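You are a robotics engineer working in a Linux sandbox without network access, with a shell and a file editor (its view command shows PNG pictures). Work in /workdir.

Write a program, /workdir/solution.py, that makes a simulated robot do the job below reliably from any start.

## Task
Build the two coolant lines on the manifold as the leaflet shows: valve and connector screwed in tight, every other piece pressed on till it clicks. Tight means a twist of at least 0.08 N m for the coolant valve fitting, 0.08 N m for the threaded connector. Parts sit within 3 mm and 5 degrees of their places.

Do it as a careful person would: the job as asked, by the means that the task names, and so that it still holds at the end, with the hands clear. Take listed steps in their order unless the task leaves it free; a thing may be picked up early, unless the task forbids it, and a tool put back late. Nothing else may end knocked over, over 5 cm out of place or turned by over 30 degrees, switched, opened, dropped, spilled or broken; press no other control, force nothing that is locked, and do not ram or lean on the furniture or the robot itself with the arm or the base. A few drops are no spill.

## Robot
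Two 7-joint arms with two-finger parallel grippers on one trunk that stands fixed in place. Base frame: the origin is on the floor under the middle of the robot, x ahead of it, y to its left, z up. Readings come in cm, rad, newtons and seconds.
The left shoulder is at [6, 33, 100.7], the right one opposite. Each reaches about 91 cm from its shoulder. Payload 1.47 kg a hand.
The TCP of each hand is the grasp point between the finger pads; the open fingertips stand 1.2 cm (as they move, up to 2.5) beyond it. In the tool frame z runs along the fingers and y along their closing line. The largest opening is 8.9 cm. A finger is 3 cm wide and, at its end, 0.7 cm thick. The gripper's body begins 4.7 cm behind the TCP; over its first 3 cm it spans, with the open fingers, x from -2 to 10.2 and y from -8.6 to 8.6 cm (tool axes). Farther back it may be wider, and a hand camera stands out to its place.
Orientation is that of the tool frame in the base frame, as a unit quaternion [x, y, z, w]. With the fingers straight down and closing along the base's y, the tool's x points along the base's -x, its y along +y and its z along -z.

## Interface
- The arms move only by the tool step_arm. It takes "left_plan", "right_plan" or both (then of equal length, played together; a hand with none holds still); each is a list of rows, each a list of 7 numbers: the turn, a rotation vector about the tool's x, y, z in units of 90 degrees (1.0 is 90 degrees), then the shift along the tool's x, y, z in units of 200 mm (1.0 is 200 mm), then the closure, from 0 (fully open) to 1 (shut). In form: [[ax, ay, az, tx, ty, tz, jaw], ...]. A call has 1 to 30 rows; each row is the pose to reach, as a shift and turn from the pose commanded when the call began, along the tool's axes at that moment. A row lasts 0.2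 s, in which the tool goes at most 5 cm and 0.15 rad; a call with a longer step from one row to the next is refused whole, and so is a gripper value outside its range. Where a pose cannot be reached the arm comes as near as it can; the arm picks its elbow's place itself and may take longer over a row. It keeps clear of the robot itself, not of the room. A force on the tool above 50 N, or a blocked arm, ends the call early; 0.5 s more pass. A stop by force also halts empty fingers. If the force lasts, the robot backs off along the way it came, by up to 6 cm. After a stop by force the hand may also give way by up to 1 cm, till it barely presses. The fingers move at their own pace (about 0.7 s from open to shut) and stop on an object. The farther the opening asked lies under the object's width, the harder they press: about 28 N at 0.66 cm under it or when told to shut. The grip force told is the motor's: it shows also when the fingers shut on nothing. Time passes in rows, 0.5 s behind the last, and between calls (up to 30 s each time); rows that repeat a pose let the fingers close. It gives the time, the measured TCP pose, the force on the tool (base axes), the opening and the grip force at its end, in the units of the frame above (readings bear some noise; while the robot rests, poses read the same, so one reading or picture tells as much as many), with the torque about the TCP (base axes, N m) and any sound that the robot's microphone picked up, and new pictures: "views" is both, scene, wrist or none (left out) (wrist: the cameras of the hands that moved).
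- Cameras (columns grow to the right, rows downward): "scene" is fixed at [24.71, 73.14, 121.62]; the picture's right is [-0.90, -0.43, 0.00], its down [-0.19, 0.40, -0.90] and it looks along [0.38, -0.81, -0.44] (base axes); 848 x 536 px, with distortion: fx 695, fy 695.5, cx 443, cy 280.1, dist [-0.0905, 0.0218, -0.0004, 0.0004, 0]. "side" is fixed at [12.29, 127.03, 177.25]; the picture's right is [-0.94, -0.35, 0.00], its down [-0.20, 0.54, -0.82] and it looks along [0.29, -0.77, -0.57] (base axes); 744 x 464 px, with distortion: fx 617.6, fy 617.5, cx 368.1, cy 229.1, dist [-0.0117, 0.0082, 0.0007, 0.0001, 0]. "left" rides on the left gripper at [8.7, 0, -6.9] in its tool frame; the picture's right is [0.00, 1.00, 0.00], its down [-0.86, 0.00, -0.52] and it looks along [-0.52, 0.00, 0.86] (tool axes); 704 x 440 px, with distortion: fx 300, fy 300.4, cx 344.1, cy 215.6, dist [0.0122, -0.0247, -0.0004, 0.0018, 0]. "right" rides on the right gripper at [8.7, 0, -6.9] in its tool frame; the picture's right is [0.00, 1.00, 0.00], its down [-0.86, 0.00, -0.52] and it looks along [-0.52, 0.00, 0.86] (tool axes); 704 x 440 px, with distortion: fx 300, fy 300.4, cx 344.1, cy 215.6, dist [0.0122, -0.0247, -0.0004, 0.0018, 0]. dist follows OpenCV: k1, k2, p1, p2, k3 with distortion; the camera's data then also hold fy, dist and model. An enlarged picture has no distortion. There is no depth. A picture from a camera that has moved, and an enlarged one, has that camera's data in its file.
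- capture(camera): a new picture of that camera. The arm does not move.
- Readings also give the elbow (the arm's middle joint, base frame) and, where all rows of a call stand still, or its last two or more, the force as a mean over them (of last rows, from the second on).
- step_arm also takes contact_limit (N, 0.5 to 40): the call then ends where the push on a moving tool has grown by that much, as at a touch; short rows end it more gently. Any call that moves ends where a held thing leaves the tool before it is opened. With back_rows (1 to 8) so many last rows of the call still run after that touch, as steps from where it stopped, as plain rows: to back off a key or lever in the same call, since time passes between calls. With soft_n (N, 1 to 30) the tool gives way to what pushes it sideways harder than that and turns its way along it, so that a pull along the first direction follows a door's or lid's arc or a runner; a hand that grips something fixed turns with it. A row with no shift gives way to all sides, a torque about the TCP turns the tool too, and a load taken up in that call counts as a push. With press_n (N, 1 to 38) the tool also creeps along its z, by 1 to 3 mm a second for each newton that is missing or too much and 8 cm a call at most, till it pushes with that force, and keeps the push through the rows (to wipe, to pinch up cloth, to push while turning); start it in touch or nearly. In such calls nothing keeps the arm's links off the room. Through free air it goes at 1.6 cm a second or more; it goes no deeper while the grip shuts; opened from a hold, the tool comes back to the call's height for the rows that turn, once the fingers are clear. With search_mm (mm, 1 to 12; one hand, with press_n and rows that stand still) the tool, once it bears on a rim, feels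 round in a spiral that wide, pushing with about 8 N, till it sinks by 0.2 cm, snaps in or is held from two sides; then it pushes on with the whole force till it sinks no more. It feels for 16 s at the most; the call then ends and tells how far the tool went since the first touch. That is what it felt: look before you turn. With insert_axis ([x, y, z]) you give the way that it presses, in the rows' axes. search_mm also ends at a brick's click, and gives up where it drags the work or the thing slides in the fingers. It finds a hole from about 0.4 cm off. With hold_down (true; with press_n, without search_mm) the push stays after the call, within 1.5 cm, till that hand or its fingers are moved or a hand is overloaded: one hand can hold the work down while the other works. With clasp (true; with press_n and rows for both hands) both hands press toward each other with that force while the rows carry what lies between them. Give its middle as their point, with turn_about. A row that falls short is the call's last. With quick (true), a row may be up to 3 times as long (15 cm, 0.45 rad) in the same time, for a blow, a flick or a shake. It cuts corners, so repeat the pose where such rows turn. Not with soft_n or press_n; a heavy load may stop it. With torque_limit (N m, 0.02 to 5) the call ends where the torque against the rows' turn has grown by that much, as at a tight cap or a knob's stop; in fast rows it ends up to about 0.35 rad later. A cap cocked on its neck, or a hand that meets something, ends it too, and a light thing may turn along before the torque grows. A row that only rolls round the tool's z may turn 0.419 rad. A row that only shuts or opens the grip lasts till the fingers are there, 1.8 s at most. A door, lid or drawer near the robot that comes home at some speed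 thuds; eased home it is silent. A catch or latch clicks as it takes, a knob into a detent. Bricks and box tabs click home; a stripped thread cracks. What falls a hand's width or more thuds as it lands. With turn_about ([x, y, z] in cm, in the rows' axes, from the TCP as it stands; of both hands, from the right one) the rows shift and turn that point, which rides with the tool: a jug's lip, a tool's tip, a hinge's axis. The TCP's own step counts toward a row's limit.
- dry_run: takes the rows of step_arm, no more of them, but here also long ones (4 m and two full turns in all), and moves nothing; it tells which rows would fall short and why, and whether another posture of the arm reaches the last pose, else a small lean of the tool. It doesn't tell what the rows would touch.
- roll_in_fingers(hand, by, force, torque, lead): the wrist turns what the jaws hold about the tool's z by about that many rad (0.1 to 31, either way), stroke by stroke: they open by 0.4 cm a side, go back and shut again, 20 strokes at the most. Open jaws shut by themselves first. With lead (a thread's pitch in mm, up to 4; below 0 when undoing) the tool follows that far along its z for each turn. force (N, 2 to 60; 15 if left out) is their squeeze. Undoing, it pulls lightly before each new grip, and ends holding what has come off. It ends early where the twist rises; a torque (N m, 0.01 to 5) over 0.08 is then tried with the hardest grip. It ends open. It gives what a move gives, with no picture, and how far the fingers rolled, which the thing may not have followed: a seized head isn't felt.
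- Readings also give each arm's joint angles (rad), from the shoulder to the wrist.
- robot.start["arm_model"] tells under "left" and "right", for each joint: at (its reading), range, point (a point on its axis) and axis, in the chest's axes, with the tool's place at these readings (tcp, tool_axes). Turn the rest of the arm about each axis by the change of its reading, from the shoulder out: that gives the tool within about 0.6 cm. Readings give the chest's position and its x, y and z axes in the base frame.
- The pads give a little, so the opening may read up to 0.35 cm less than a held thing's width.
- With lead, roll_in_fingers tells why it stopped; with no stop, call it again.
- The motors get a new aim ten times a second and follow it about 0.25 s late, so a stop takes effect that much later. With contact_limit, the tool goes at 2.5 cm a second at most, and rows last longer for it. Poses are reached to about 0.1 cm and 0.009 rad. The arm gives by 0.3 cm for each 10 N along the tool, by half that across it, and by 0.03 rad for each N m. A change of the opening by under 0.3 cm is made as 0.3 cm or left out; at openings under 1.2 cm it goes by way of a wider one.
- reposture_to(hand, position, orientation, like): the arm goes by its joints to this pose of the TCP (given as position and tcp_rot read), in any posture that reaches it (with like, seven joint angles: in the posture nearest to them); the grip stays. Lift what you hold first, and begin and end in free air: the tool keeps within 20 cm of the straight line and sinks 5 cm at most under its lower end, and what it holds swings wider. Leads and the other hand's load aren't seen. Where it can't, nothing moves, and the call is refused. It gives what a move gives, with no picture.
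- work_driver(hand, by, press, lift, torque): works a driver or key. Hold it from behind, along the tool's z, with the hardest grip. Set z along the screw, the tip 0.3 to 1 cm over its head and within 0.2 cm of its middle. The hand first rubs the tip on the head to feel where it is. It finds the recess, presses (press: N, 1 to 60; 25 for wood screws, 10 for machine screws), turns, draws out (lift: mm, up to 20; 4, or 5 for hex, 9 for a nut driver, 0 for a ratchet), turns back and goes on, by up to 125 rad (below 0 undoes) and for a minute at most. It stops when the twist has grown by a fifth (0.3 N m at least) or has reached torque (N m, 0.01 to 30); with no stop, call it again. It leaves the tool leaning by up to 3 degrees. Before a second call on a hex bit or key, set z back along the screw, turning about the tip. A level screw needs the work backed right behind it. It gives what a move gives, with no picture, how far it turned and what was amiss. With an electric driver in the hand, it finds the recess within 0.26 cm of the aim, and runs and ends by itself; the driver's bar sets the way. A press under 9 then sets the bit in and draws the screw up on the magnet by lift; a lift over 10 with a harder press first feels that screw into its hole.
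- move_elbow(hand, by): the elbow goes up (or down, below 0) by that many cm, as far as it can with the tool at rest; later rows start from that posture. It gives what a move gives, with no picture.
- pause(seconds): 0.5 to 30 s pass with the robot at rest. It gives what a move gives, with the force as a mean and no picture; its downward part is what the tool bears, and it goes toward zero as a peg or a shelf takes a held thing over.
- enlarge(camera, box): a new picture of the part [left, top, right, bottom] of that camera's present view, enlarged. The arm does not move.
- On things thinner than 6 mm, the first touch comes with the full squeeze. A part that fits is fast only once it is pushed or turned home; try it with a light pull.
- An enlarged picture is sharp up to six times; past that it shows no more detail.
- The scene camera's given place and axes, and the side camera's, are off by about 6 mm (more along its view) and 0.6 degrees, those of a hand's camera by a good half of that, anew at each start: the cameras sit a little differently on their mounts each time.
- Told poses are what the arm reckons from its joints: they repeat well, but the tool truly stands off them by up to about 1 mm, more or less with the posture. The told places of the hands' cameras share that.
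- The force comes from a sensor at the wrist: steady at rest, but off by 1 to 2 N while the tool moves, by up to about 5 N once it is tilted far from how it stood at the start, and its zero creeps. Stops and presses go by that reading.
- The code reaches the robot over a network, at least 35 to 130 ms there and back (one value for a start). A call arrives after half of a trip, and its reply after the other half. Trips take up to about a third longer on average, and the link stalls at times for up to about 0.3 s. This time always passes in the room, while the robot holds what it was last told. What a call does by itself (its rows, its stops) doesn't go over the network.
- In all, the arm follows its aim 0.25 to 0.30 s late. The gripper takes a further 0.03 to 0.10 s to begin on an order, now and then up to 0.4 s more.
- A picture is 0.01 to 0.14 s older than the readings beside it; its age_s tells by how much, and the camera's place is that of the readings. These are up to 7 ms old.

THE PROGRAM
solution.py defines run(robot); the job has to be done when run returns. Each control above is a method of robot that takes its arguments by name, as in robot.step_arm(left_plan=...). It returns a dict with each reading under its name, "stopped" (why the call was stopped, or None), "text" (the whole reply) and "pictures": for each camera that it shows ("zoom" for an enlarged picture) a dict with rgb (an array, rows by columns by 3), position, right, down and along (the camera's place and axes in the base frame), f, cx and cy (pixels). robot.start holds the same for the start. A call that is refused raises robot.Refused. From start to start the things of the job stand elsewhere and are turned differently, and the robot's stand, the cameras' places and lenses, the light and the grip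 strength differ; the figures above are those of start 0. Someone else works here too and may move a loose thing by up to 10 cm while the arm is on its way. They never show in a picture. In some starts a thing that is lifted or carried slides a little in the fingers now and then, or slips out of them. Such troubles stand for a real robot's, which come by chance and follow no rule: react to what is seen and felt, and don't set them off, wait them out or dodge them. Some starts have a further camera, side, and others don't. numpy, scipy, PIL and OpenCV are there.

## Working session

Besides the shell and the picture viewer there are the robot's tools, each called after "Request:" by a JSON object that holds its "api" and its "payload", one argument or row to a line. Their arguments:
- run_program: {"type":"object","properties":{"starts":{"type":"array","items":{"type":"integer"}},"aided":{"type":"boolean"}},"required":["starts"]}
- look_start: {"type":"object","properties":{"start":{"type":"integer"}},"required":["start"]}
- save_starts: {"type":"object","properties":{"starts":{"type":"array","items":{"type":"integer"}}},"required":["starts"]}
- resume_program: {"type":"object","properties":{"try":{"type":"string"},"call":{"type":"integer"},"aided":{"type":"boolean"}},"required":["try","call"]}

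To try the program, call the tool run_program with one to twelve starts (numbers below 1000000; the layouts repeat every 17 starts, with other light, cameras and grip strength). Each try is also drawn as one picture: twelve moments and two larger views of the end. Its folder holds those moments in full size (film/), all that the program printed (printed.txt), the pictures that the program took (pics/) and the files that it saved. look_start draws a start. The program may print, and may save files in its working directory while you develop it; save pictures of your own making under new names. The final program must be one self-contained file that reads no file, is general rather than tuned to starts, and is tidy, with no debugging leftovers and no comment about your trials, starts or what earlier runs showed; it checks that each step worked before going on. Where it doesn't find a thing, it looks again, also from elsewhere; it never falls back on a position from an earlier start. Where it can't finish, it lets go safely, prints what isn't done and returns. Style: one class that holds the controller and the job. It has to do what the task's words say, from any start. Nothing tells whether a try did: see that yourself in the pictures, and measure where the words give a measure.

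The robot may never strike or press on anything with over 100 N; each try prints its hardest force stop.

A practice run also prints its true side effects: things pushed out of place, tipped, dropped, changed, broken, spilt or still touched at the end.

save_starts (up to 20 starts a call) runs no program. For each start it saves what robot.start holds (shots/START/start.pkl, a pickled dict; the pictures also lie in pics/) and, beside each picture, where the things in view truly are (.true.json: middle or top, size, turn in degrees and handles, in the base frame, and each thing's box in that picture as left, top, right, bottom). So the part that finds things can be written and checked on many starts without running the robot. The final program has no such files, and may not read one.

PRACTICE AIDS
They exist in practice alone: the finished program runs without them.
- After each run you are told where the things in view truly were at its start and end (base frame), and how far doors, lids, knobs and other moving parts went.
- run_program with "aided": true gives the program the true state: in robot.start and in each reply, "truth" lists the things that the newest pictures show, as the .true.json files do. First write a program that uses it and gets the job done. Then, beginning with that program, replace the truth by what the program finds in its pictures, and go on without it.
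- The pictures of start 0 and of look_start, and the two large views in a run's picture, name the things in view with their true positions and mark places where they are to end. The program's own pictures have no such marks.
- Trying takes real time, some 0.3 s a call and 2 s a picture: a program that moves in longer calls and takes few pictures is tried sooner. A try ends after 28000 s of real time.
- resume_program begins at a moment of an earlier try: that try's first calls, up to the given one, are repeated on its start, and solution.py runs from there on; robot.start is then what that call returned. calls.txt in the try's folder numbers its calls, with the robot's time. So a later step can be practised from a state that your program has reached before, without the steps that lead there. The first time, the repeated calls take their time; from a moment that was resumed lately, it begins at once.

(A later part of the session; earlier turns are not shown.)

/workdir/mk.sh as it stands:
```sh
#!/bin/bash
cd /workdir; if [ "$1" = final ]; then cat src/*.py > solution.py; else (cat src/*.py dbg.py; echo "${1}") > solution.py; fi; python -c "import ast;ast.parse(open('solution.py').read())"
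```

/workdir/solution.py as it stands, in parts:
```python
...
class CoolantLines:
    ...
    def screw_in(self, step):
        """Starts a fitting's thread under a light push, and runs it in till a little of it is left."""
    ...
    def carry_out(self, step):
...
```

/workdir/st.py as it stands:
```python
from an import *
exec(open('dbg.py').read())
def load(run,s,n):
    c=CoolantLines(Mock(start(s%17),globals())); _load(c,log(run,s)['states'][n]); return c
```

```bash
cd /workdir && cat rs.sh && cat > x6.py <<'EOF'
def EXP(s, robot):
    st = s.steps[0]
    s.step = st
    s.screw_in(st)
    s.carry_out(st)
    print("done", st.done, st.fast)
EOF
./rs.sh 63 64 479 x6.py && tail -5 solution.py; export OMP_NUM_THREADS=1 OPENBLAS_NUM_THREADS=1; cat sim.py | head -30; (nohup python sim.py '[0,1,2,3,4,5,6,7,8,9,10,11,12,13,14,15,16]' > sim_out.txt 2>&1 &)
```

```text
#!/bin/bash
# rs.sh RUN START CALL [expfile] [settings]
cd /workdir; R=$(python -c "
import pickle,base64
print('RESUME=(%d,%r)'%($3,base64.b64encode(pickle.load(open('runs/%03d_start$2/log.pkl'%$1,'rb'))['states'][$3])))")
(cat src/*.py dbg.py; echo "$R"; [ -n "$4" ] && cat $4; echo "${5}") > solution.py; python -c "import ast;ast.parse(open('solution.py').read())"
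    s.step = st
    s.screw_in(st)
    s.carry_out(st)
    print("done", st.done, st.fast)

"""offline whole-job simulation: planning and routing only"""
import an
from st import *
import traceback
RUNS={**{s:43 for s in(0,1,3,5,6,7,9)},**{s:44 for s in(8,10,11,12,13,14,15,16)},2:39,4:37}
def survey_views(s):
    P=log(RUNS[s],s)['pics']; i=[p['tag'] for p in P].index('survey'); out=[]
    while i<len(P) and P[i]['tag']=='survey': out.append(V(P[i])); i+=1
    return out
def resurvey(s):
    views=survey_views(s); front,back=free_depth(views)
    loose=find_parts(views,(BACK>front-2)&(BACK<back+1)&(BESIDE<48),ALLS,[])
    pickle.dump((map_ground(views,front,back,loose),[(p.shape.name,p.frame) for p in loose],bench_ends(views,pose())),open(f'/tmp/sv{s}.pkl','wb'))
    return s,len(loose),bench_ends(views,pose()),round(front,1)
def surveyed(s):
    L=log(RUNS[s],s); tr=open(f'runs/{RUNS[s]:03d}_start{s}/trace.txt').read().splitlines()
    n=[int(l[1:l.index(']')]) for l in tr if '> survey' in l][0]
    c=CoolantLines(Mock(start(s),globals()))
    for k,v in _U(io.BytesIO(zlib.decompress(L['states'][n]))).load().items(): setattr(c,k,v)
    g,loose,bench,lane,hands=L['snaps'][0]
    g,loose,ends=pickle.load(open(f'/tmp/sv{s}.pkl','rb')); c.ends=np.sort([*c.ends,*ends])[[0,-1]]
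    c.ground,c.loose,c.bench,c.hands=g,parts_of(loose),bench,hands
    c.steps=leaflet_steps()
    if not hasattr(c,'resting') or c.resting is None: c.resting=dict.fromkeys(HANDS)
    c.remap(); c.set_lane(1.0)
    return c
from st import _U
def simulate(s,verbose=False,mod=None,c=None):
    c=c or surveyed(s); c.robot=M=Mock2(start(s),globals()); M.bind(c); out=[]; ymin=[0.0]; worst=[9.0]
    if mod: mod(c)
```

```bash
cd /workdir && ./ov.sh 63 64 440 500 170 | head -50; sed -n 286,330p src/g_class.py
```

```text
[444] > set_on valve
[461] < examine valve {high: 0.605, twist: -1.255
[461] > turn_in_port valve
[479] < examine valve {high: 0.531, twist: 0.232
[479] > screw_in valve
[492] > tighten valve
        arm, ends = self.arms[hand], np.array([begin, end])
        tools = self.arm_places(hand, ends)[0]
        arm_rooms = np.minimum(-1, rooms(ends) - 0.5) - slack
        hand_room = min(1.5, self.hand_room(hand, tools).min() - 0.3) - slack / 2
        least_bend = min(arm.straight + 0.26, begin[3] - 0.01) - slack
        for places, shares in self.courses(hand, begin, end, hand_room):
            way = in_strides(arm, homing(arm, begin, end, carry(self.bench[hand], places), shares))[1:]
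            taken = self.arm_places(hand, way)[0]
            if (max(apart(taken[-1], tools[1])) < 0.03 and self.hand_room(hand, taken).min() > hand_room
                    and way[:, 3].min() > least_bend and all(rooms(way) > arm_rooms)):
                yield way

    def route(self, hand, begin, end):
        """A clear way into about a posture, with the wrist bent the same way or no more awkwardly; or None."""
        for way in islice(self.routes(hand, begin, end), 5):
            off, (taken, meant) = abs(way[-1] - end), strain(self.arms[hand], np.array([way[-1], end]))
            if off[:4].max() < 1.2 and (off[4:].max() < 1.5 or taken < meant + 1):
                return way
        return None

    def waypoints(self, hand, joints):
        """Postures by way of which an arm may get to one that it cannot go to directly."""
        halfway = self.arm_places(hand, (self.joints(hand) + joints) / 2)[0]
        tools = [self.above(hand, tool, least) for tool, least in ((self.tool(hand), 0), (halfway, 0), (halfway, 8))]
        for pitch, ahead, beside in product((0.5, 0.0, 1.0), (-9, 2), (0.5, 0.0, 0.9)):
            tools.append(pose(rot_y(-pitch) @ TOOL_DOWN, (ahead, beside * self.shoulder(hand)[1], 27)))
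        return [found.joints for found in (self.posture(hand, tool, joints) for tool in tools) if found]

    def way_to(self, hand, joints, tried):
        """A route to a posture, or else to a waypoint not yet tried from which there is one; with its goal.

        Failing that, any way will do that gets the tool there or to a waypoint, also a narrower one.
        """
        here = self.joints(hand)
        way = self.route(hand, here, joints)
        if way is not None:
            return way, joints
        vias = [via for via in self.waypoints(hand, joints) if abs(via - [here, *tried]).max(1).min() > 0.2]
        for via in vias:
            way = next(self.routes(hand, here, via), None)
            if way is not None and self.route(hand, self.swivel(hand, way[-1], via)[1], joints) is not None:
                return way, via
        for goal, slack in product([joints, *vias], (0.0, 2.0)):
            way = next(self.routes(hand, here, goal, slack), None)
            if way is not None:
```

Request:
{"api": "resume_program", "payload": {
  "try": "063_start64",
  "call": 479,
  "aided": true
}}

```text
start 64: the program ran to its end; ended at 1524 s after 257 calls; force stops 0; side effects: none; picture: runs/067_start64/film.png
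truly, at the start (base frame, cm): coolant valve fitting middle [74.1, 16.3, 73.3], turned -68.0 degrees; threaded connector middle [73.9, -24.9, 73.0], turned 0.0 degrees; short hose piece middle [65.1, 10.6, 73.4], turned -155.0 degrees; two-way branch middle [61.7, 19.0, 73.9], turned 108.0 degrees; round nozzle middle [59.8, 4.2, 72.8], turned 155.0 degrees; round nozzle middle [63.5, -17.0, 72.8], turned -121.0 degrees; long hose piece middle [53.4, -37.3, 73.0], turned 87.0 degrees; flat nozzle middle [71.0, -18.8, 72.8], turned 137.0 degrees; knurled chuck nut middle [58.2, 31.7, 74.3], turned -90.0 degrees; hose board middle [65.2, 19.0, 73.0], turned -93.0 degrees; depth stop middle [64.8, 31.7, 74.5], turned -90.0 degrees; long steel blank middle [70.6, 31.7, 77.2], turned -90.0 degrees; chuck parts board middle [64.0, 31.7, 73.2], turned -90.0 degrees; hose board middle [63.0, -28.5, 73.0], turned -95.0 degrees; spares box middle [62.0, -42.8, 74.2], turned 4.0 degrees; spares box middle [63.0, -51.8, 74.2], turned -3.0 degrees
truly, at the end (base frame, cm): coolant valve fitting middle [61.5, -1.2, 77.4], turned -91.0 degrees; threaded connector middle [58.0, 7.6, 73.0], turned -90.0 degrees; short hose piece middle [65.2, 10.6, 73.3], turned -153.0 degrees; two-way branch middle [65.2, 18.4, 73.9], turned -45.0 degrees; round nozzle middle [62.8, -28.6, 73.8], turned -94.0 degrees; round nozzle middle [70.8, 6.8, 72.8], turned -136.0 degrees; long hose piece middle [53.4, -37.3, 73.0], turned 87.0 degrees; flat nozzle middle [71.6, -17.0, 72.8], turned 90.0 degrees; hose board middle [65.2, 19.0, 73.0], turned -93.0 degrees; hose board middle [63.0, -28.5, 73.0], turned -95.0 degrees; coolant line leaflet middle [86.5, -14.9, 86.7], turned -86.0 degrees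; knurled chuck nut middle [58.2, 31.7, 74.3], turned -90.0 degrees; depth stop middle [64.8, 31.7, 74.5], turned -90.0 degrees; chuck parts board middle [64.0, 31.7, 73.2], turned -90.0 degrees; long steel blank middle [70.6, 31.7, 77.2], turned -90.0 degrees; spares box middle [62.0, -42.8, 74.2], turned 4.0 degrees
[736] done True True
calls 736 clock 1524 cpu 19
```

```bash
cd /workdir && grep -E '^\[[0-9]+\] [<>]' runs/067_start64/trace.txt | cut -c1-150 | head -60; cat sim_out.txt
```

```text
[481] > screw_in valve
[494] > carry_out valve
[494] > examine valve
[494] > close_views right
[504] < examine valve {'high': 0.154, 'twist': 1.641, 'askew': 1.641} cpu1.5
[504] > tighten valve
[529] > examine valve
[529] > close_views right
[536] < examine valve {'high': 0.123, 'twist': 0.373, 'askew': 0.374} cpu1.2
[536] > turn_valve_on valve
[546] > examine valve
[546] > close_views right
[553] < examine valve {'high': 0.146, 'twist': 0.235, 'askew': 0.235} cpu1.3
[553] > turn_valve_on valve
[563] > examine valve
[563] > close_views right
[571] < examine valve {'high': 0.157, 'twist': 0.233, 'askew': 0.233} cpu1.2
[571] > turn_valve_on valve
[592] > examine valve
[592] > close_views right
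[600] < examine valve {'high': 0.539, 'twist': 0.444, 'askew': 0.444} cpu1.2
[600] > turn_in_port valve
[611] > examine valve
[611] > close_views right
[618] < examine valve {'high': 0.516, 'twist': 2.448, 'askew': 2.448} cpu1.0
[618] > turn_in_port valve
[630] > examine valve
[630] > close_views right
[635] < examine valve {'high': 0.484, 'twist': -1.811, 'askew': 1.811} cpu0.9
[635] > turn_in_port valve
[647] > examine valve
[647] > close_views right
[654] < examine valve {'high': 0.531, 'twist': 0.18, 'askew': 0.18} cpu1.2
[654] > turn_in_port valve
[666] > examine valve
[666] > close_views right
[673] < examine valve {'high': 0.554, 'twist': 0.235, 'askew': 0.235} cpu1.2
[673] > screw_in valve
[686] > tighten valve
[710] > examine valve
[710] > close_views right
[719] < examine valve {'high': 0.147, 'twist': 0.145, 'askew': 0.145} cpu1.5
[719] > turn_valve_on valve
[729] > examine valve
[729] > close_views right
[736] < examine valve {'high': 0.116, 'twist': -0.018, 'askew': 0.018} cpu1.1
 0 OK  rows3412 cpu92 y-40.6 free[0.02, 0.02, 0.02, 0.03, 0.05, 0.06] carry n420 high118 front18 mv:bra mv:fla mv:rou mv:sho mv:con VAL CON SHO BRA ROU ROU LON FLA BRA ROU ROU FLA
 1 OK  rows3318 cpu106 y-41.5 free[0.03, 0.03, 0.04, 0.07, 0.07, 0.08] carry n341 high112 front9 mv:bra mv:fla mv:rou mv:rou mv:sho VAL CON SHO BRA ROU ROU LON FLA BRA ROU ROU FLA
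 2 OK  rows3167 cpu76 y-40.1 free[0.0, 0.03, 0.03, 0.03, 0.06, 0.06] carry n276 high110 front4 mv:bra mv:rou mv:con VAL CON SHO BRA ROU ROU LON FLA BRA ROU ROU FLA
 3 OK  rows3158 cpu84 y-37.9 free[0.02, 0.03, 0.03, 0.04, 0.04, 0.05] carry n299 high98 front4 mv:bra push:fla[2. 5.] mv:fla mv:val VAL CON SHO BRA ROU ROU LON FLA BRA ROU ROU FLA
 4 OK  rows3354 cpu97 y-38.4 free[0.0, 0.01, 0.01, 0.01, 0.01, 0.02] carry n425 high159 front9 mv:bra mv:rou mv:rou mv:con mv:val VAL CON SHO BRA ROU ROU LON FLA BRA ROU ROU FLA
 5 OK  rows3448 cpu129 y-37.8 free[0.01, 0.01, 0.02, 0.03, 0.06, 0.11] carry n319 high126 front21 mv:bra mv:fla mv:val mv:lon mv:rou push:con[8. 0.] mv:con VAL CON SHO BRA ROU ROU LON FLA BRA ROU ROU FLA
 6 OK  rows3339 cpu140 y-38.1 free[0.01, 0.01, 0.02, 0.02, 0.03, 0.03] carry n358 high122 front8 push:bra[ 2. -2.] mv:bra mv:fla mv:rou mv:rou VAL CON SHO mv:bra BRA ROU ROU LON FLA BRA ROU ROU FLA
 7 OK  rows3237 cpu75 y-37.0 free[0.0, 0.01, 0.02, 0.02, 0.02, 0.03] carry n338 high144 front5 mv:bra mv:rou mv:rou mv:con mv:sho VAL CON SHO BRA ROU ROU LON FLA BRA ROU ROU FLA
 8 OK  rows3584 cpu101 y-33.5 free[0.02, 0.04, 0.04, 0.05, 0.05, 0.05] carry n350 high79 front4 mv:val mv:rou mv:fla push:rou[0. 5.] push:rou[-1. -2.] mv:rou mv:con VAL CON SHO BRA ROU ROU LON FLA BRA ROU ROU FLA
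 9 OK  rows3241 cpu87 y-37.7 free[0.01, 0.01, 0.01, 0.01, 0.02, 0.02] carry n383 high125 front5 mv:fla mv:rou mv:rou mv:con mv:bra VAL CON SHO BRA ROU ROU LON FLA BRA ROU ROU FLA
10 OK  rows3454 cpu128 y-41.3 free[0.01, 0.02, 0.02, 0.02, 0.03, 0.04] carry n312 high98 front7 push:bra[-0. -8.] mv:bra mv:val push:con[ 3. -7.] mv:lon VAL CON SHO BRA ROU ROU LON FLA BRA ROU ROU FLA
11 OK  rows3674 cpu85 y-37.0 free[0.03, 0.03, 0.04, 0.04, 0.05, 0.06] carry n364 high95 front4 mv:fla mv:val mv:rou mv:rou mv:con VAL CON SHO BRA ROU ROU LON FLA BRA ROU ROU FLA
12 OK  rows3272 cpu83 y-39.4 free[0.03, 0.04, 0.05, 0.05, 0.05, 0.06] carry n341 high107 front4 mv:bra mv:val mv:rou mv:rou mv:con VAL CON SHO BRA ROU ROU LON FLA BRA ROU ROU FLA
```

```bash
cd /workdir && sleep 200; tail -5 sim_out.txt | cut -c1-200; rm -rf src_067; cp -r src src_067; ./mk.sh 'TRIES=6'; tail -2 solution.py
```

```text
12 OK  rows3272 cpu83 y-39.4 free[0.03, 0.04, 0.05, 0.05, 0.05, 0.06] carry n341 high107 front4 mv:bra mv:val mv:rou mv:rou mv:con VAL CON SHO BRA ROU ROU LON FLA BRA ROU ROU FLA
13 OK  rows3291 cpu93 y-39.5 free[0.04, 0.05, 0.05, 0.07, 0.07, 0.07] carry n347 high91 front3 mv:bra mv:rou mv:rou mv:val mv:con VAL CON SHO BRA ROU ROU LON FLA BRA ROU ROU FLA
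14 OK  rows3464 cpu121 y-40.8 free[0.02, 0.02, 0.02, 0.03, 0.03, 0.03] carry n377 high142 front21 mv:bra mv:fla mv:rou mv:rou mv:con VAL CON SHO BRA ROU ROU LON FLA BRA ROU ROU FLA
15 OK  rows3693 cpu120 y-40.7 free[0.01, 0.03, 0.04, 0.08, 0.08, 0.08] carry n409 high105 front23 mv:bra mv:val mv:rou mv:rou mv:con mv:fla mv:lon VAL CON SHO BRA ROU ROU LON FLA BRA ROU ROU FLA
16 OK  rows3312 cpu92 y-38.4 free[0.03, 0.03, 0.04, 0.05, 0.08, 0.08] carry n355 high89 front10 mv:bra mv:fla mv:rou mv:con mv:rou mv:sho VAL CON SHO BRA ROU ROU LON FLA BRA ROU ROU FLA
    open('trace.txt','w').write('\n'.join(lines)); pickle.dump(dict(pics=pics,snaps=snaps,states=s.STATES),open('log.pkl','wb'))
TRIES=6
```

Request:
{"api": "run_program", "payload": {
  "starts": [76,77,78,79,80,81,82,83,84,85,86,87]
}}

```text
start 76: the program ran to its end; ended at 2482 s after 1248 calls; force stops 0; side effects: none; picture: runs/068_start76/film.png
truly, at the start (base frame, cm): coolant valve fitting middle [64.3, 4.4, 72.9], turned 70.0 degrees; threaded connector middle [74.4, -13.5, 73.0], turned 2.0 degrees; short hose piece middle [53.1, 18.1, 74.0], turned -60.0 degrees; two-way branch middle [74.0, 19.4, 72.9], turned 176.0 degrees; round nozzle middle [60.4, 21.6, 73.8], turned -81.0 degrees; round nozzle middle [80.1, -20.9, 72.8], turned -29.0 degrees; long hose piece middle [70.0, -11.9, 73.0], turned 13.0 degrees; flat nozzle middle [72.5, -6.4, 72.8], turned -81.0 degrees; hose board middle [60.1, 19.1, 73.0], turned -91.0 degrees; knurled chuck nut middle [58.2, 31.7, 74.3], turned -90.0 degrees; depth stop middle [64.8, 31.7, 74.5], turned -90.0 degrees; chuck parts board middle [64.0, 31.7, 73.2], turned -90.0 degrees; long steel blank middle [70.6, 31.7, 77.2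], turned -90.0 degrees; hose board middle [71.5, -25.0, 73.0], turned -83.0 degrees
truly, at the end (base frame, cm): coolant valve fitting middle [61.5, -1.2, 77.4], turned -90.0 degrees; threaded connector middle [62.0, -8.4, 76.5], turned 73.0 degrees; short hose piece middle [62.0, -8.4, 79.6], turned 173.0 degrees; two-way branch middle [62.0, -8.4, 83.1], turned 90.0 degrees; round nozzle middle [62.0, -10.4, 85.9], turned 164.0 degrees; round nozzle middle [82.2, -10.9, 72.8], turned -149.0 degrees; long hose piece middle [70.0, -11.9, 73.0], turned 13.0 degrees; flat nozzle middle [58.1, -24.8, 72.8], turned 90.0 degrees; knurled chuck nut middle [58.2, 31.7, 74.3], turned -90.0 degrees; spares box middle [62.0, -42.8, 74.2], turned 4.0 degrees; depth stop middle [64.8, 31.7, 74.5], turned -90.0 degrees; spares box middle [63.0, -51.8, 74.2], turned -3.0 degrees; chuck parts board middle [64.0, 31.7, 73.2], turned -90.0 degrees; long steel blank middle [70.6, 31.7, 77.2], turned -90.0 degrees; hose board middle [60.1, 19.1, 73.0], turned -91.0 degrees
[413] Setback: the fingers did not close on the round nozzle.
[975] Setback: the fingers cannot get at the round nozzle.
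[1031] Setback: the fingers cannot get at the round nozzle.
[1083] Setback: the fingers cannot get at the round nozzle.
[1138] Setback: the fingers cannot get at the round nozzle.
[1183] Setback: the fingers cannot get at the round nozzle.
[1244] Setback: the fingers cannot get at the round nozzle.
[1248] Not done: round nozzle, long hose, flat nozzle
calls 1248 clock 2482 cpu 553

start 77: the program ran to its end; ended at 1858 s after 950 calls; force stops 0; side effects: none; picture: runs/068_start77/film.png
truly, at the start (base frame, cm): coolant valve fitting middle [45.8, -30.6, 72.9], turned -44.0 degrees; threaded connector middle [46.2, -52.9, 73.2], turned -80.0 degrees; short hose piece middle [73.7, -32.3, 73.0], turned -173.0 degrees; two-way branch middle [45.1, -43.8, 72.9], turned -111.0 degrees; round nozzle middle [47.0, -25.7, 72.8], turned 135.0 degrees; round nozzle middle [44.1, -63.7, 72.8], turned -73.0 degrees; long hose piece middle [47.7, -57.8, 73.0], turned 103.0 degrees; flat nozzle middle [60.8, -34.3, 72.8], turned -16.0 degrees; hose board middle [35.8, -53.1, 73.0], turned -139.0 degrees; coolant line leaflet middle [70.9, -53.1, 86.7], turned -135.0 degrees; spares box middle [24.2, -63.5, 74.2], turned -41.0 degrees; spares box middle [33.1, -73.0, 74.2], turned -47.0 degrees; spares box middle [18.6, -70.6, 74.2], turned -48.0 degrees; spares box middle [27.3, -79.5, 74.2], turned -42.0 degrees
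truly, at the end (base frame, cm): coolant valve fitting middle [53.3, -33.7, 77.4], turned -135.0 degrees; threaded connector middle [48.5, -39.2, 76.5], turned 26.0 degrees; short hose piece middle [48.5, -39.2, 79.6], turned 120.0 degrees; two-way branch middle [48.5, -39.2, 83.1], turned 45.0 degrees; round nozzle middle [47.1, -40.5, 86.0], turned 147.0 degrees; round nozzle middle [49.9, -37.7, 86.0], turned 82.0 degrees; long hose piece middle [53.6, -34.1, 83.1], turned 93.0 degrees; flat nozzle middle [53.7, -34.1, 87.8], turned 45.0 degrees; hose board middle [35.8, -53.1, 73.0], turned -139.0 degrees; coolant line leaflet middle [70.9, -53.1, 86.7], turned -135.0 degrees; spares box middle [24.2, -63.5, 74.2], turned -41.0 degrees
[855] Setback: no arm reaches the place from above.
[950] Both coolant lines are built.
calls 950 clock 1858 cpu 394

start 78: the program ran to its end; ended at 288 s after 97 calls; force stops 0; side effects: none; picture: runs/068_start78/film.png
truly, at the start (base frame, cm): coolant valve fitting middle [69.5, -1.0, 73.9], turned 99.0 degrees; threaded connector middle [73.9, -15.6, 73.0], turned -20.0 degrees; short hose piece middle [70.2, -5.8, 73.0], turned -179.0 degrees; two-way branch middle [82.6, 21.5, 73.1], turned -77.0 degrees; round nozzle middle [57.8, 9.5, 72.8], turned -179.0 degrees; round nozzle middle [78.3, -18.9, 72.8], turned -81.0 degrees; long hose piece middle [67.4, -26.8, 73.0], turned -121.0 degrees; flat nozzle middle [79.5, -12.5, 72.8], turned -120.0 degrees; spares box middle [67.0, -32.8, 74.2], turned 4.0 degrees; hose board middle [65.0, -16.5, 73.0], turned -87.0 degrees; spares box middle [68.0, -41.8, 74.2], turned -3.0 degrees; knurled chuck nut middle [63.2, 41.7, 74.3], turned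 -90.0 degrees; hose board middle [74.2, 26.3, 73.0], turned -86.0 degrees; spares box middle [80.0, -33.3, 74.2], turned -2.0 degrees; depth stop middle [69.8, 41.7, 74.5], turned -90.0 degrees; chuck parts board middle [69.0, 41.7, 73.2], turned -90.0 degrees
truly, at the end (base frame, cm): coolant valve fitting middle [69.5, -1.0, 73.9], turned 99.0 degrees; threaded connector middle [73.9, -15.6, 73.0], turned -20.0 degrees; short hose piece middle [70.2, -5.8, 73.0], turned -179.0 degrees; two-way branch middle [82.6, 21.5, 73.1], turned -77.0 degrees; round nozzle middle [57.8, 9.5, 72.8], turned -179.0 degrees; round nozzle middle [78.3, -18.9, 72.8], turned -81.0 degrees; long hose piece middle [67.4, -26.8, 73.0], turned -121.0 degrees; flat nozzle middle [79.5, -12.5, 72.8], turned -120.0 degrees
[16] Setback: the manifold is not to be seen.
[32] Setback: the manifold is not to be seen.
[48] Setback: the manifold is not to be seen.
[64] Setback: the manifold is not to be seen.
[80] Setback: the manifold is not to be seen.
[97] Setback: step_arm was refused: row 1 steps farther than a row can; nothing moved.
[97] Not done: valve, connector, short hose, branch, round nozzle, round nozzle, long hose, flat nozzle
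calls 97 clock 262 cpu 205

start 79: the program ran to its end; ended at 2379 s after 1169 calls; force stops 0; side effects: none; picture: runs/068_start79/film.png
truly, at the start (base frame, cm): coolant valve fitting middle [63.0, 24.9, 73.5], turned 92.0 degrees; threaded connector middle [75.6, -2.8, 73.0], turned -38.0 degrees; short hose piece middle [55.7, -4.1, 73.0], turned 123.0 degrees; two-way branch middle [71.6, -2.4, 72.9], turned -66.0 degrees; round nozzle middle [71.6, 2.2, 72.8], turned -59.0 degrees; round nozzle middle [76.8, -28.5, 72.8], turned -26.0 degrees; long hose piece middle [56.5, -24.0, 74.0], turned -118.0 degrees; flat nozzle middle [67.5, -21.3, 73.8], turned -52.0 degrees; hose board middle [62.2, -22.3, 73.0], turned -92.0 degrees; knurled chuck nut middle [58.2, 36.7, 74.3], turned -90.0 degrees; spares box middle [62.0, -37.8, 74.2], turned 4.0 degrees; hose board middle [69.5, 19.4, 73.0], turned -70.0 degrees; depth stop middle [64.8, 36.7, 74.5], turned -90.0 degrees; chuck parts board middle [64.0, 36.7, 73.2], turned -90.0 degrees
truly, at the end (base frame, cm): coolant valve fitting middle [61.5, 3.8, 77.4], turned -90.0 degrees; threaded connector middle [62.0, -3.4, 76.5], turned 76.0 degrees; short hose piece middle [62.0, -3.4, 79.6], turned 179.0 degrees; two-way branch middle [62.0, -3.4, 83.1], turned 90.0 degrees; round nozzle middle [62.0, -5.4, 86.0], turned 169.0 degrees; round nozzle middle [62.0, -1.4, 86.0], turned -113.0 degrees; long hose piece middle [62.0, 3.8, 83.1], turned -146.0 degrees; flat nozzle middle [62.0, 3.8, 87.8], turned 92.0 degrees; knurled chuck nut middle [58.2, 36.7, 74.3], turned -90.0 degrees; spares box middle [62.0, -37.8, 74.2], turned 4.0 degrees; depth stop middle [64.8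, 36.7, 74.5], turned -90.0 degrees; hose board middle [62.2, -22.3, 73.0], turned -92.0 degrees; chuck parts board middle [64.0, 36.7, 73.2], turned -90.0 degrees; long steel blank middle [70.6, 36.7, 77.2], turned -90.0 degrees; spares box middle [63.0, -46.8, 74.2], turned -3.0 degrees
[1169] Both coolant lines are built.
calls 1169 clock 2379 cpu 168

start 80: the program ran to its end; ended at 2668 s after 1382 calls; force stops 0; side effects: none; picture: runs/068_start80/film.png
truly, at the start (base frame, cm): coolant valve fitting middle [68.2, -10.2, 72.9], turned -158.0 degrees; threaded connector middle [63.5, -19.4, 73.0], turned -73.0 degrees; short hose piece middle [53.4, 19.9, 73.4], turned 150.0 degrees; two-way branch middle [53.4, -13.2, 72.9], turned -1.0 degrees; round nozzle middle [62.9, 4.0, 72.8], turned -132.0 degrees; round nozzle middle [64.4, -24.0, 72.8], turned -31.0 degrees; long hose piece middle [72.6, -30.3, 73.0], turned 147.0 degrees; flat nozzle middle [77.1, -37.2, 72.8], turned -146.0 degrees; knurled chuck nut middle [58.2, 26.7, 74.3], turned -90.0 degrees; hose board middle [62.5, 13.1, 73.0], turned -87.0 degrees; depth stop middle [64.8, 26.7, 74.5], turned -90.0 degrees; chuck parts board middle [64.0, 26.7, 73.2], turned -90.0 degrees; long steel blank middle [70.6, 26.7, 77.2], turned -90.0 degrees; hose board middle [61.3, -32.0, 73.0], turned -86.0 degrees
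truly, at the end (base frame, cm): coolant valve fitting middle [61.5, -6.2, 77.4], turned -91.0 degrees; threaded connector middle [62.0, -13.4, 76.5], turned -180.0 degrees; short hose piece middle [62.0, -13.4, 79.6], turned 172.0 degrees; two-way branch middle [62.0, -13.4, 83.1], turned 90.0 degrees; round nozzle middle [62.0, -15.4, 86.0], turned 151.0 degrees; round nozzle middle [62.0, -11.4, 85.9], turned -170.0 degrees; long hose piece middle [62.0, -6.2, 83.1], turned 24.0 degrees; flat nozzle middle [62.0, -6.2, 87.8], turned 90.0 degrees; spares box middle [62.0, -47.8, 74.2], turned 4.0 degrees; knurled chuck nut middle [58.2, 26.7, 74.3], turned -90.0 degrees; hose board middle [61.3, -32.0, 73.0], turned -86.0 degrees; spares box middle [63.0, -56.8, 74.2], turned -3.0 degrees; depth stop middle [64.8, 26.7, 74.5], turned -90.0 degrees; chuck parts board middle [64.0, 26.7, 73.2], turned -90.0 degrees; long steel blank middle [70.6, 26.7, 77.2], turned -90.0 degrees; collet board middle [64.0, 58.7, 72.9], turned -90.0 degrees
[257] Setback: no place to lay the valve down.
[259] Setback: the arm did not get through: stopped in row 9 (right hand): the held thing left the tool; the commanded pose is now the measured one.
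[338] Setback: the fingers did not close on the flat nozzle.
[505] Setback: the hand was held up on its way.
[750] Setback: the arm did not get through: stopped in row 4 (left hand): the held thing left the tool; the commanded pose is now the measured one.
[1382] Both coolant lines are built.
calls 1382 clock 2668 cpu 319

start 81: the program ran to its end; ended at 2229 s after 1169 calls; force stops 0; side effects: none; picture: runs/068_start81/film.png
truly, at the start (base frame, cm): coolant valve fitting middle [74.1, 16.3, 73.3], turned -68.0 degrees; threaded connector middle [73.9, -24.9, 73.0], turned 0.0 degrees; short hose piece middle [65.1, 10.6, 73.4], turned -155.0 degrees; two-way branch middle [61.7, 19.0, 73.9], turned 108.0 degrees; round nozzle middle [59.8, 4.2, 72.8], turned 155.0 degrees; round nozzle middle [63.5, -17.0, 72.8], turned -121.0 degrees; long hose piece middle [53.4, -37.3, 73.0], turned 87.0 degrees; flat nozzle middle [71.0, -18.8, 72.8], turned 137.0 degrees; knurled chuck nut middle [58.2, 31.7, 74.3], turned -90.0 degrees; hose board middle [65.2, 19.0, 73.0], turned -93.0 degrees; depth stop middle [64.8, 31.7, 74.5], turned -90.0 degrees; chuck parts board middle [64.0, 31.7, 73.2], turned -90.0 degrees; long steel blank middle [70.6, 31.7, 77.2], turned -90.0 degrees; hose board middle [63.0, -28.5, 73.0], turned -95.0 degrees; spares box middle [62.0, -42.8, 74.2], turned 4.0 degrees
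truly, at the end (base frame, cm): coolant valve fitting middle [61.5, -1.2, 77.4], turned -91.0 degrees; threaded connector middle [62.0, -8.4, 76.5], turned -151.0 degrees; short hose piece middle [62.0, -8.4, 79.6], turned -131.0 degrees; two-way branch middle [62.0, -8.4, 83.1], turned -90.0 degrees; round nozzle middle [62.0, -10.4, 86.0], turned -89.0 degrees; round nozzle middle [62.0, -6.4, 86.0], turned 168.0 degrees; long hose piece middle [62.0, -1.2, 83.1], turned -178.0 degrees; flat nozzle middle [62.0, -1.2, 87.8], turned 90.0 degrees; knurled chuck nut middle [58.2, 31.7, 74.3], turned -90.0 degrees; spares box middle [62.0, -42.8, 74.2], turned 4.0 degrees; depth stop middle [64.8, 31.7, 74.5], turned -90.0 degrees; hose board middle [63.0, -28.5, 73.0], turned -95.0 degrees; spares box middle [63.0, -51.8, 74.2], turned -3.0 degrees; chuck parts board middle [64.0, 31.7, 73.2], turned -90.0 degrees; long steel blank middle [70.6, 31.7, 77.2], turned -90.0 degrees
[621] Setback: the arm did not get through: stopped in row 4 (right hand): the held thing left the tool; the commanded pose is now the measured one.
[1169] Both coolant lines are built.
calls 1169 clock 2229 cpu 199

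start 82: the program ran to its end; ended at 2108 s after 996 calls; force stops 0; side effects: none; picture: runs/068_start82/film.png
truly, at the start (base frame, cm): coolant valve fitting middle [62.6, 16.4, 72.9], turned 22.0 degrees; threaded connector middle [61.4, -0.9, 73.0], turned 161.0 degrees; short hose piece middle [57.2, 35.5, 73.0], turned 75.0 degrees; two-way branch middle [76.9, -3.9, 72.9], turned -122.0 degrees; round nozzle middle [79.1, 33.1, 72.8], turned 59.0 degrees; round nozzle middle [65.4, -3.1, 72.8], turned 66.0 degrees; long hose piece middle [76.3, -22.8, 73.0], turned 86.0 degrees; flat nozzle middle [78.8, -16.3, 72.8], turned 11.0 degrees; knurled chuck nut middle [63.2, 41.7, 74.3], turned -90.0 degrees; depth stop middle [69.8, 41.7, 74.5], turned -90.0 degrees; chuck parts board middle [69.0, 41.7, 73.2], turned -90.0 degrees; hose board middle [67.7, 28.3, 73.0], turned -94.0 degrees; long steel blank middle [75.6, 41.7, 77.2], turned -90.0 degrees
truly, at the end (base frame, cm): coolant valve fitting middle [66.5, 8.8, 77.4], turned -90.0 degrees; threaded connector middle [67.0, 1.6, 76.5], turned 90.0 degrees; short hose piece middle [67.0, 1.6, 79.6], turned -174.0 degrees; two-way branch middle [67.0, 1.6, 83.1], turned 90.0 degrees; round nozzle middle [67.0, -0.4, 86.0], turned 156.0 degrees; round nozzle middle [67.0, 3.6, 86.0], turned -148.0 degrees; long hose piece middle [67.0, 8.8, 83.1], turned -163.0 degrees; flat nozzle middle [67.0, 8.8, 87.8], turned 89.0 degrees; knurled chuck nut middle [63.2, 41.7, 74.3], turned -90.0 degrees; spares box middle [67.0, -32.8, 74.2], turned 4.0 degrees; depth stop middle [69.8, 41.7, 74.5], turned -90.0 degrees; chuck parts board middle [69.0, 41.7, 73.2], turned -90.0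 degrees; hose board middle [67.0, -17.3, 73.0], turned -90.0 degrees; spares box middle [68.0, -41.8, 74.2], turned -3.0 degrees; hose board middle [67.7, 28.3, 73.0], turned -94.0 degrees; long steel blank middle [75.6, 41.7, 77.2], turned -90.0 degrees
[996] Both coolant lines are built.
calls 996 clock 2108 cpu 339

start 83: the program ran to its end; ended at 2120 s after 1035 calls; force stops 0; side effects: none; picture: runs/068_start83/film.png
truly, at the start (base frame, cm): coolant valve fitting middle [73.4, 8.6, 72.9], turned 13.0 degrees; threaded connector middle [57.6, 6.1, 73.0], turned -122.0 degrees; short hose piece middle [60.2, 15.2, 73.0], turned 141.0 degrees; two-way branch middle [71.5, -3.6, 72.9], turned 104.0 degrees; round nozzle middle [76.7, 12.8, 72.8], turned -167.0 degrees; round nozzle middle [75.0, -26.6, 72.8], turned 41.0 degrees; long hose piece middle [64.6, -4.8, 73.0], turned -135.0 degrees; flat nozzle middle [61.3, 6.0, 72.8], turned 95.0 degrees; hose board middle [67.0, -17.3, 73.0], turned -90.0 degrees; spares box middle [67.0, -32.8, 74.2], turned 4.0 degrees; hose board middle [67.0, 27.7, 73.0], turned -90.0 degrees; spares box middle [68.0, -41.8, 74.2], turned -3.0 degrees
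truly, at the end (base frame, cm): coolant valve fitting middle [66.5, 8.8, 77.4], turned -90.0 degrees; threaded connector middle [67.0, 1.6, 76.5], turned 134.0 degrees; short hose piece middle [67.0, 1.6, 79.6], turned 170.0 degrees; two-way branch middle [67.0, 1.6, 83.1], turned 90.0 degrees; round nozzle middle [67.0, -0.4, 86.0], turned 172.0 degrees; round nozzle middle [67.0, 3.6, 85.9], turned -178.0 degrees; long hose piece middle [67.0, 8.8, 83.1], turned 59.0 degrees; flat nozzle middle [67.0, 8.8, 87.8], turned 90.0 degrees; knurled chuck nut middle [63.2, 41.7, 74.3], turned -90.0 degrees; spares box middle [67.0, -32.8, 74.2], turned 4.0 degrees; depth stop middle [69.8, 41.7, 74.5], turned -90.0 degrees; hose board middle [67.0, -17.3, 73.0], turned -90.0 degrees; spares box middle [68.0, -41.8, 74.2], turned -3.0 degrees; chuck parts board middle [69.0, 41.7, 73.2], turned -90.0 degrees; hose board middle [67.0, 27.7, 73.0], turned -90.0 degrees; long steel blank middle [75.6, 41.7, 77.2], turned -90.0 degrees
[1035] Both coolant lines are built.
calls 1035 clock 2120 cpu 277

start 84: the program ran to its end; ended at 2244 s after 1167 calls; force stops 0; side effects: none; picture: runs/068_start84/film.png
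truly, at the start (base frame, cm): coolant valve fitting middle [54.7, 0.0, 72.9], turned 88.0 degrees; threaded connector middle [75.6, 9.2, 73.0], turned 55.0 degrees; short hose piece middle [72.9, -10.4, 73.0], turned 20.0 degrees; two-way branch middle [63.0, 15.9, 74.0], turned 140.0 degrees; round nozzle middle [77.1, 13.9, 72.8], turned -65.0 degrees; round nozzle middle [71.9, -3.9, 72.8], turned 152.0 degrees; long hose piece middle [56.7, -10.1, 73.0], turned 168.0 degrees; flat nozzle middle [58.9, -30.3, 72.9], turned 86.0 degrees; hose board middle [60.0, 17.4, 73.0], turned -86.0 degrees; knurled chuck nut middle [58.2, 36.7, 74.3], turned -90.0 degrees; hose board middle [63.9, -23.1, 73.0], turned -115.0 degrees; depth stop middle [64.8, 36.7, 74.5], turned -90.0 degrees; chuck parts board middle [64.0, 36.7, 73.2], turned -90.0 degrees; long steel blank middle [70.6, 36.7, 77.2], turned -90.0 degrees; spares box middle [62.0, -37.8, 74.2], turned 4.0 degrees
truly, at the end (base frame, cm): coolant valve fitting middle [61.5, 3.8, 77.4], turned -90.0 degrees; threaded connector middle [62.0, -3.4, 76.5], turned 104.0 degrees; short hose piece middle [62.0, -3.4, 79.6], turned -157.0 degrees; two-way branch middle [62.0, -3.4, 83.1], turned 90.0 degrees; round nozzle middle [62.0, -5.4, 86.0], turned -156.0 degrees; round nozzle middle [62.0, -1.4, 86.0], turned 145.0 degrees; long hose piece middle [62.0, 3.8, 83.1], turned 138.0 degrees; flat nozzle middle [62.0, 3.8, 87.8], turned 90.0 degrees; knurled chuck nut middle [58.2, 36.7, 74.3], turned -90.0 degrees; spares box middle [62.0, -37.8, 74.2], turned 4.0 degrees; depth stop middle [64.8, 36.7, 74.5], turned -90.0 degrees; hose board middle [63.9, -23.1, 73.0], turned -115.0 degrees; chuck parts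 board middle [64.0, 36.7, 73.2], turned -90.0 degrees; long steel blank middle [70.6, 36.7, 77.2], turned -90.0 degrees; spares box middle [63.0, -46.8, 74.2], turned -3.0 degrees; hose board middle [60.0, 17.4, 73.0], turned -86.0 degrees
[216] Setback: the arm did not get through: stopped in row 3 (right hand): the held thing left the tool; the commanded pose is now the measured one.
[343] Setback: the fingers did not close on the connector.
[1167] Both coolant lines are built.
calls 1167 clock 2244 cpu 262

start 85: the program ran to its end; ended at 2110 s after 1081 calls; force stops 0; side effects: none; picture: runs/068_start85/film.png
truly, at the start (base frame, cm): coolant valve fitting middle [52.1, 17.0, 72.9], turned -149.0 degrees; threaded connector middle [61.8, -3.1, 73.0], turned 103.0 degrees; short hose piece middle [60.2, -6.9, 73.0], turned 15.0 degrees; two-way branch middle [63.4, 23.3, 73.9], turned 179.0 degrees; round nozzle middle [68.2, 15.7, 72.8], turned -95.0 degrees; round nozzle middle [60.0, 14.8, 72.8], turned 27.0 degrees; long hose piece middle [74.7, 11.9, 73.0], turned 12.0 degrees; flat nozzle middle [54.9, 10.9, 72.8], turned -21.0 degrees; hose board middle [62.0, -17.3, 73.0], turned -90.0 degrees; spares box middle [62.0, -32.8, 74.2], turned 4.0 degrees; knurled chuck nut middle [58.2, 41.7, 74.3], turned -90.0 degrees; spares box middle [63.0, -41.8, 74.2], turned -3.0 degrees; hose board middle [64.1, 27.7, 73.0], turned -92.0 degrees; spares box middle [75.0, -33.3, 74.2], turned -2.0 degrees
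truly, at the end (base frame, cm): coolant valve fitting middle [61.5, 8.8, 77.4], turned -90.0 degrees; threaded connector middle [62.0, 1.6, 76.5], turned 86.0 degrees; short hose piece middle [62.0, 1.6, 79.6], turned -164.0 degrees; two-way branch middle [62.0, 1.6, 83.1], turned 90.0 degrees; round nozzle middle [62.0, -0.4, 86.0], turned -180.0 degrees; round nozzle middle [62.0, 3.6, 86.0], turned -17.0 degrees; long hose piece middle [62.0, 8.8, 83.1], turned 166.0 degrees; flat nozzle middle [62.0, 8.8, 87.8], turned 90.0 degrees; knurled chuck nut middle [58.2, 41.7, 74.3], turned -90.0 degrees; spares box middle [62.0, -32.8, 74.2], turned 4.0 degrees; depth stop middle [64.8, 41.7, 74.5], turned -90.0 degrees; chuck parts board middle [64.0, 41.7, 73.2], turned -90.0 degrees; hose board middle [62.0, -17.3, 73.0], turned -90.0 degrees; spares box middle [63.0, -41.8, 74.2], turned -3.0 degrees; long steel blank middle [70.6, 41.7, 77.2], turned -90.0 degrees; hose board middle [64.1, 27.7, 73.0], turned -92.0 degrees
[465] Setback: the fingers did not close on the connector.
[1081] Both coolant lines are built.
calls 1081 clock 2110 cpu 273

start 86: the program ran to its end; ended at 2060 s after 1037 calls; force stops 0; side effects: none; picture: runs/068_start86/film.png
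truly, at the start (base frame, cm): coolant valve fitting middle [56.3, 18.9, 72.9], turned -36.0 degrees; threaded connector middle [57.2, -4.4, 73.0], turned 69.0 degrees; short hose piece middle [73.4, 11.2, 73.0], turned 24.0 degrees; two-way branch middle [80.6, 18.2, 72.9], turned 7.0 degrees; round nozzle middle [61.5, 3.9, 72.8], turned 82.0 degrees; round nozzle middle [57.5, -20.4, 72.8], turned 177.0 degrees; long hose piece middle [66.8, -5.8, 73.0], turned -60.0 degrees; flat nozzle middle [61.0, 10.2, 72.8], turned 169.0 degrees; hose board middle [66.6, 27.1, 73.0], turned -96.0 degrees; knurled chuck nut middle [63.2, 41.7, 74.3], turned -90.0 degrees; depth stop middle [69.8, 41.7, 74.5], turned -90.0 degrees; chuck parts board middle [69.0, 41.7, 73.2], turned -90.0 degrees; long steel blank middle [75.6, 41.7, 77.2], turned -90.0 degrees
truly, at the end (base frame, cm): coolant valve fitting middle [66.5, 8.8, 77.4], turned -90.0 degrees; threaded connector middle [67.0, 1.6, 76.5], turned 76.0 degrees; short hose piece middle [67.0, 1.6, 79.6], turned -59.0 degrees; two-way branch middle [67.0, 1.6, 83.1], turned 91.0 degrees; round nozzle middle [67.0, -0.4, 86.0], turned 168.0 degrees; round nozzle middle [66.9, 3.6, 86.0], turned 58.0 degrees; long hose piece middle [67.0, 8.8, 83.1], turned -102.0 degrees; flat nozzle middle [67.0, 8.8, 87.8], turned 89.0 degrees; knurled chuck nut middle [63.2, 41.7, 74.3], turned -90.0 degrees; spares box middle [67.0, -32.8, 74.2], turned 4.0 degrees; depth stop middle [69.8, 41.7, 74.5], turned -90.0 degrees; chuck parts board middle [69.0, 41.7, 73.2], turned -90.0 degrees; spares box middle [68.0, -41.8, 74.2], turned -3.0 degrees; hose board middle [68.5, -18.3, 73.0], turned -105.0 degrees; hose board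 middle [66.6, 27.1, 73.0], turned -96.0 degrees; long steel blank middle [75.6, 41.7, 77.2], turned -90.0 degrees
[180] Setback: the branch is not where it was.
[1037] Both coolant lines are built.
calls 1037 clock 2060 cpu 269

start 87: the program ran to its end; ended at 1816 s after 918 calls; force stops 0; side effects: none; picture: runs/068_start87/film.png
truly, at the start (base frame, cm): coolant valve fitting middle [74.0, 21.5, 72.9], turned -178.0 degrees; threaded connector middle [56.1, -3.8, 73.0], turned -156.0 degrees; short hose piece middle [62.5, -9.6, 73.0], turned -134.0 degrees; two-way branch middle [67.1, 5.6, 73.2], turned -179.0 degrees; round nozzle middle [50.4, -7.4, 72.8], turned -168.0 degrees; round nozzle middle [60.7, -21.9, 73.8], turned 33.0 degrees; long hose piece middle [74.2, -14.6, 73.0], turned -159.0 degrees; flat nozzle middle [71.9, -7.4, 72.8], turned 49.0 degrees; hose board middle [62.0, 22.7, 73.0], turned -90.0 degrees; long steel blank middle [70.6, 36.7, 77.2], turned -90.0 degrees; depth stop middle [64.8, 36.7, 74.5], turned -90.0 degrees; knurled chuck nut middle [58.2, 36.7, 74.3], turned -90.0 degrees; chuck parts board middle [64.0, 36.7, 73.2], turned -90.0 degrees; hose board middle [60.0, -20.5, 73.0], turned -93.0 degrees; coolant line leaflet middle [86.9, -1.7, 86.7], turned -92.0 degrees; spares box middle [62.0, -37.8, 74.2], turned 4.0 degrees
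truly, at the end (base frame, cm): coolant valve fitting middle [61.5, 3.8, 77.4], turned -90.0 degrees; threaded connector middle [62.0, -3.4, 76.5], turned 76.0 degrees; short hose piece middle [62.0, -3.4, 79.6], turned 154.0 degrees; two-way branch middle [62.0, -3.4, 83.1], turned 90.0 degrees; round nozzle middle [62.0, -5.4, 86.0], turned -173.0 degrees; round nozzle middle [62.0, -1.4, 86.0], turned -160.0 degrees; long hose piece middle [62.0, 3.8, 83.1], turned 135.0 degrees; flat nozzle middle [62.0, 3.8, 87.8], turned 90.0 degrees; knurled chuck nut middle [58.2, 36.7, 74.3], turned -90.0 degrees; hose board middle [60.0, -20.5, 73.0], turned -93.0 degrees; spares box middle [62.0, -37.8, 74.2], turned 4.0 degrees; depth stop middle [64.8, 36.7, 74.5], turned -90.0 degrees; chuck parts board middle [64.0, 36.7, 73.2], turned -90.0 degrees; long steel blank middle [70.6, 36.7, 77.2], turned -90.0 degrees; spares box middle [63.0, -46.8, 74.2], turned -3.0 degrees; hose board middle [62.0, 22.7, 73.0], turned -90.0 degrees
[918] Both coolant lines are built.
calls 918 clock 1816 cpu 139
```

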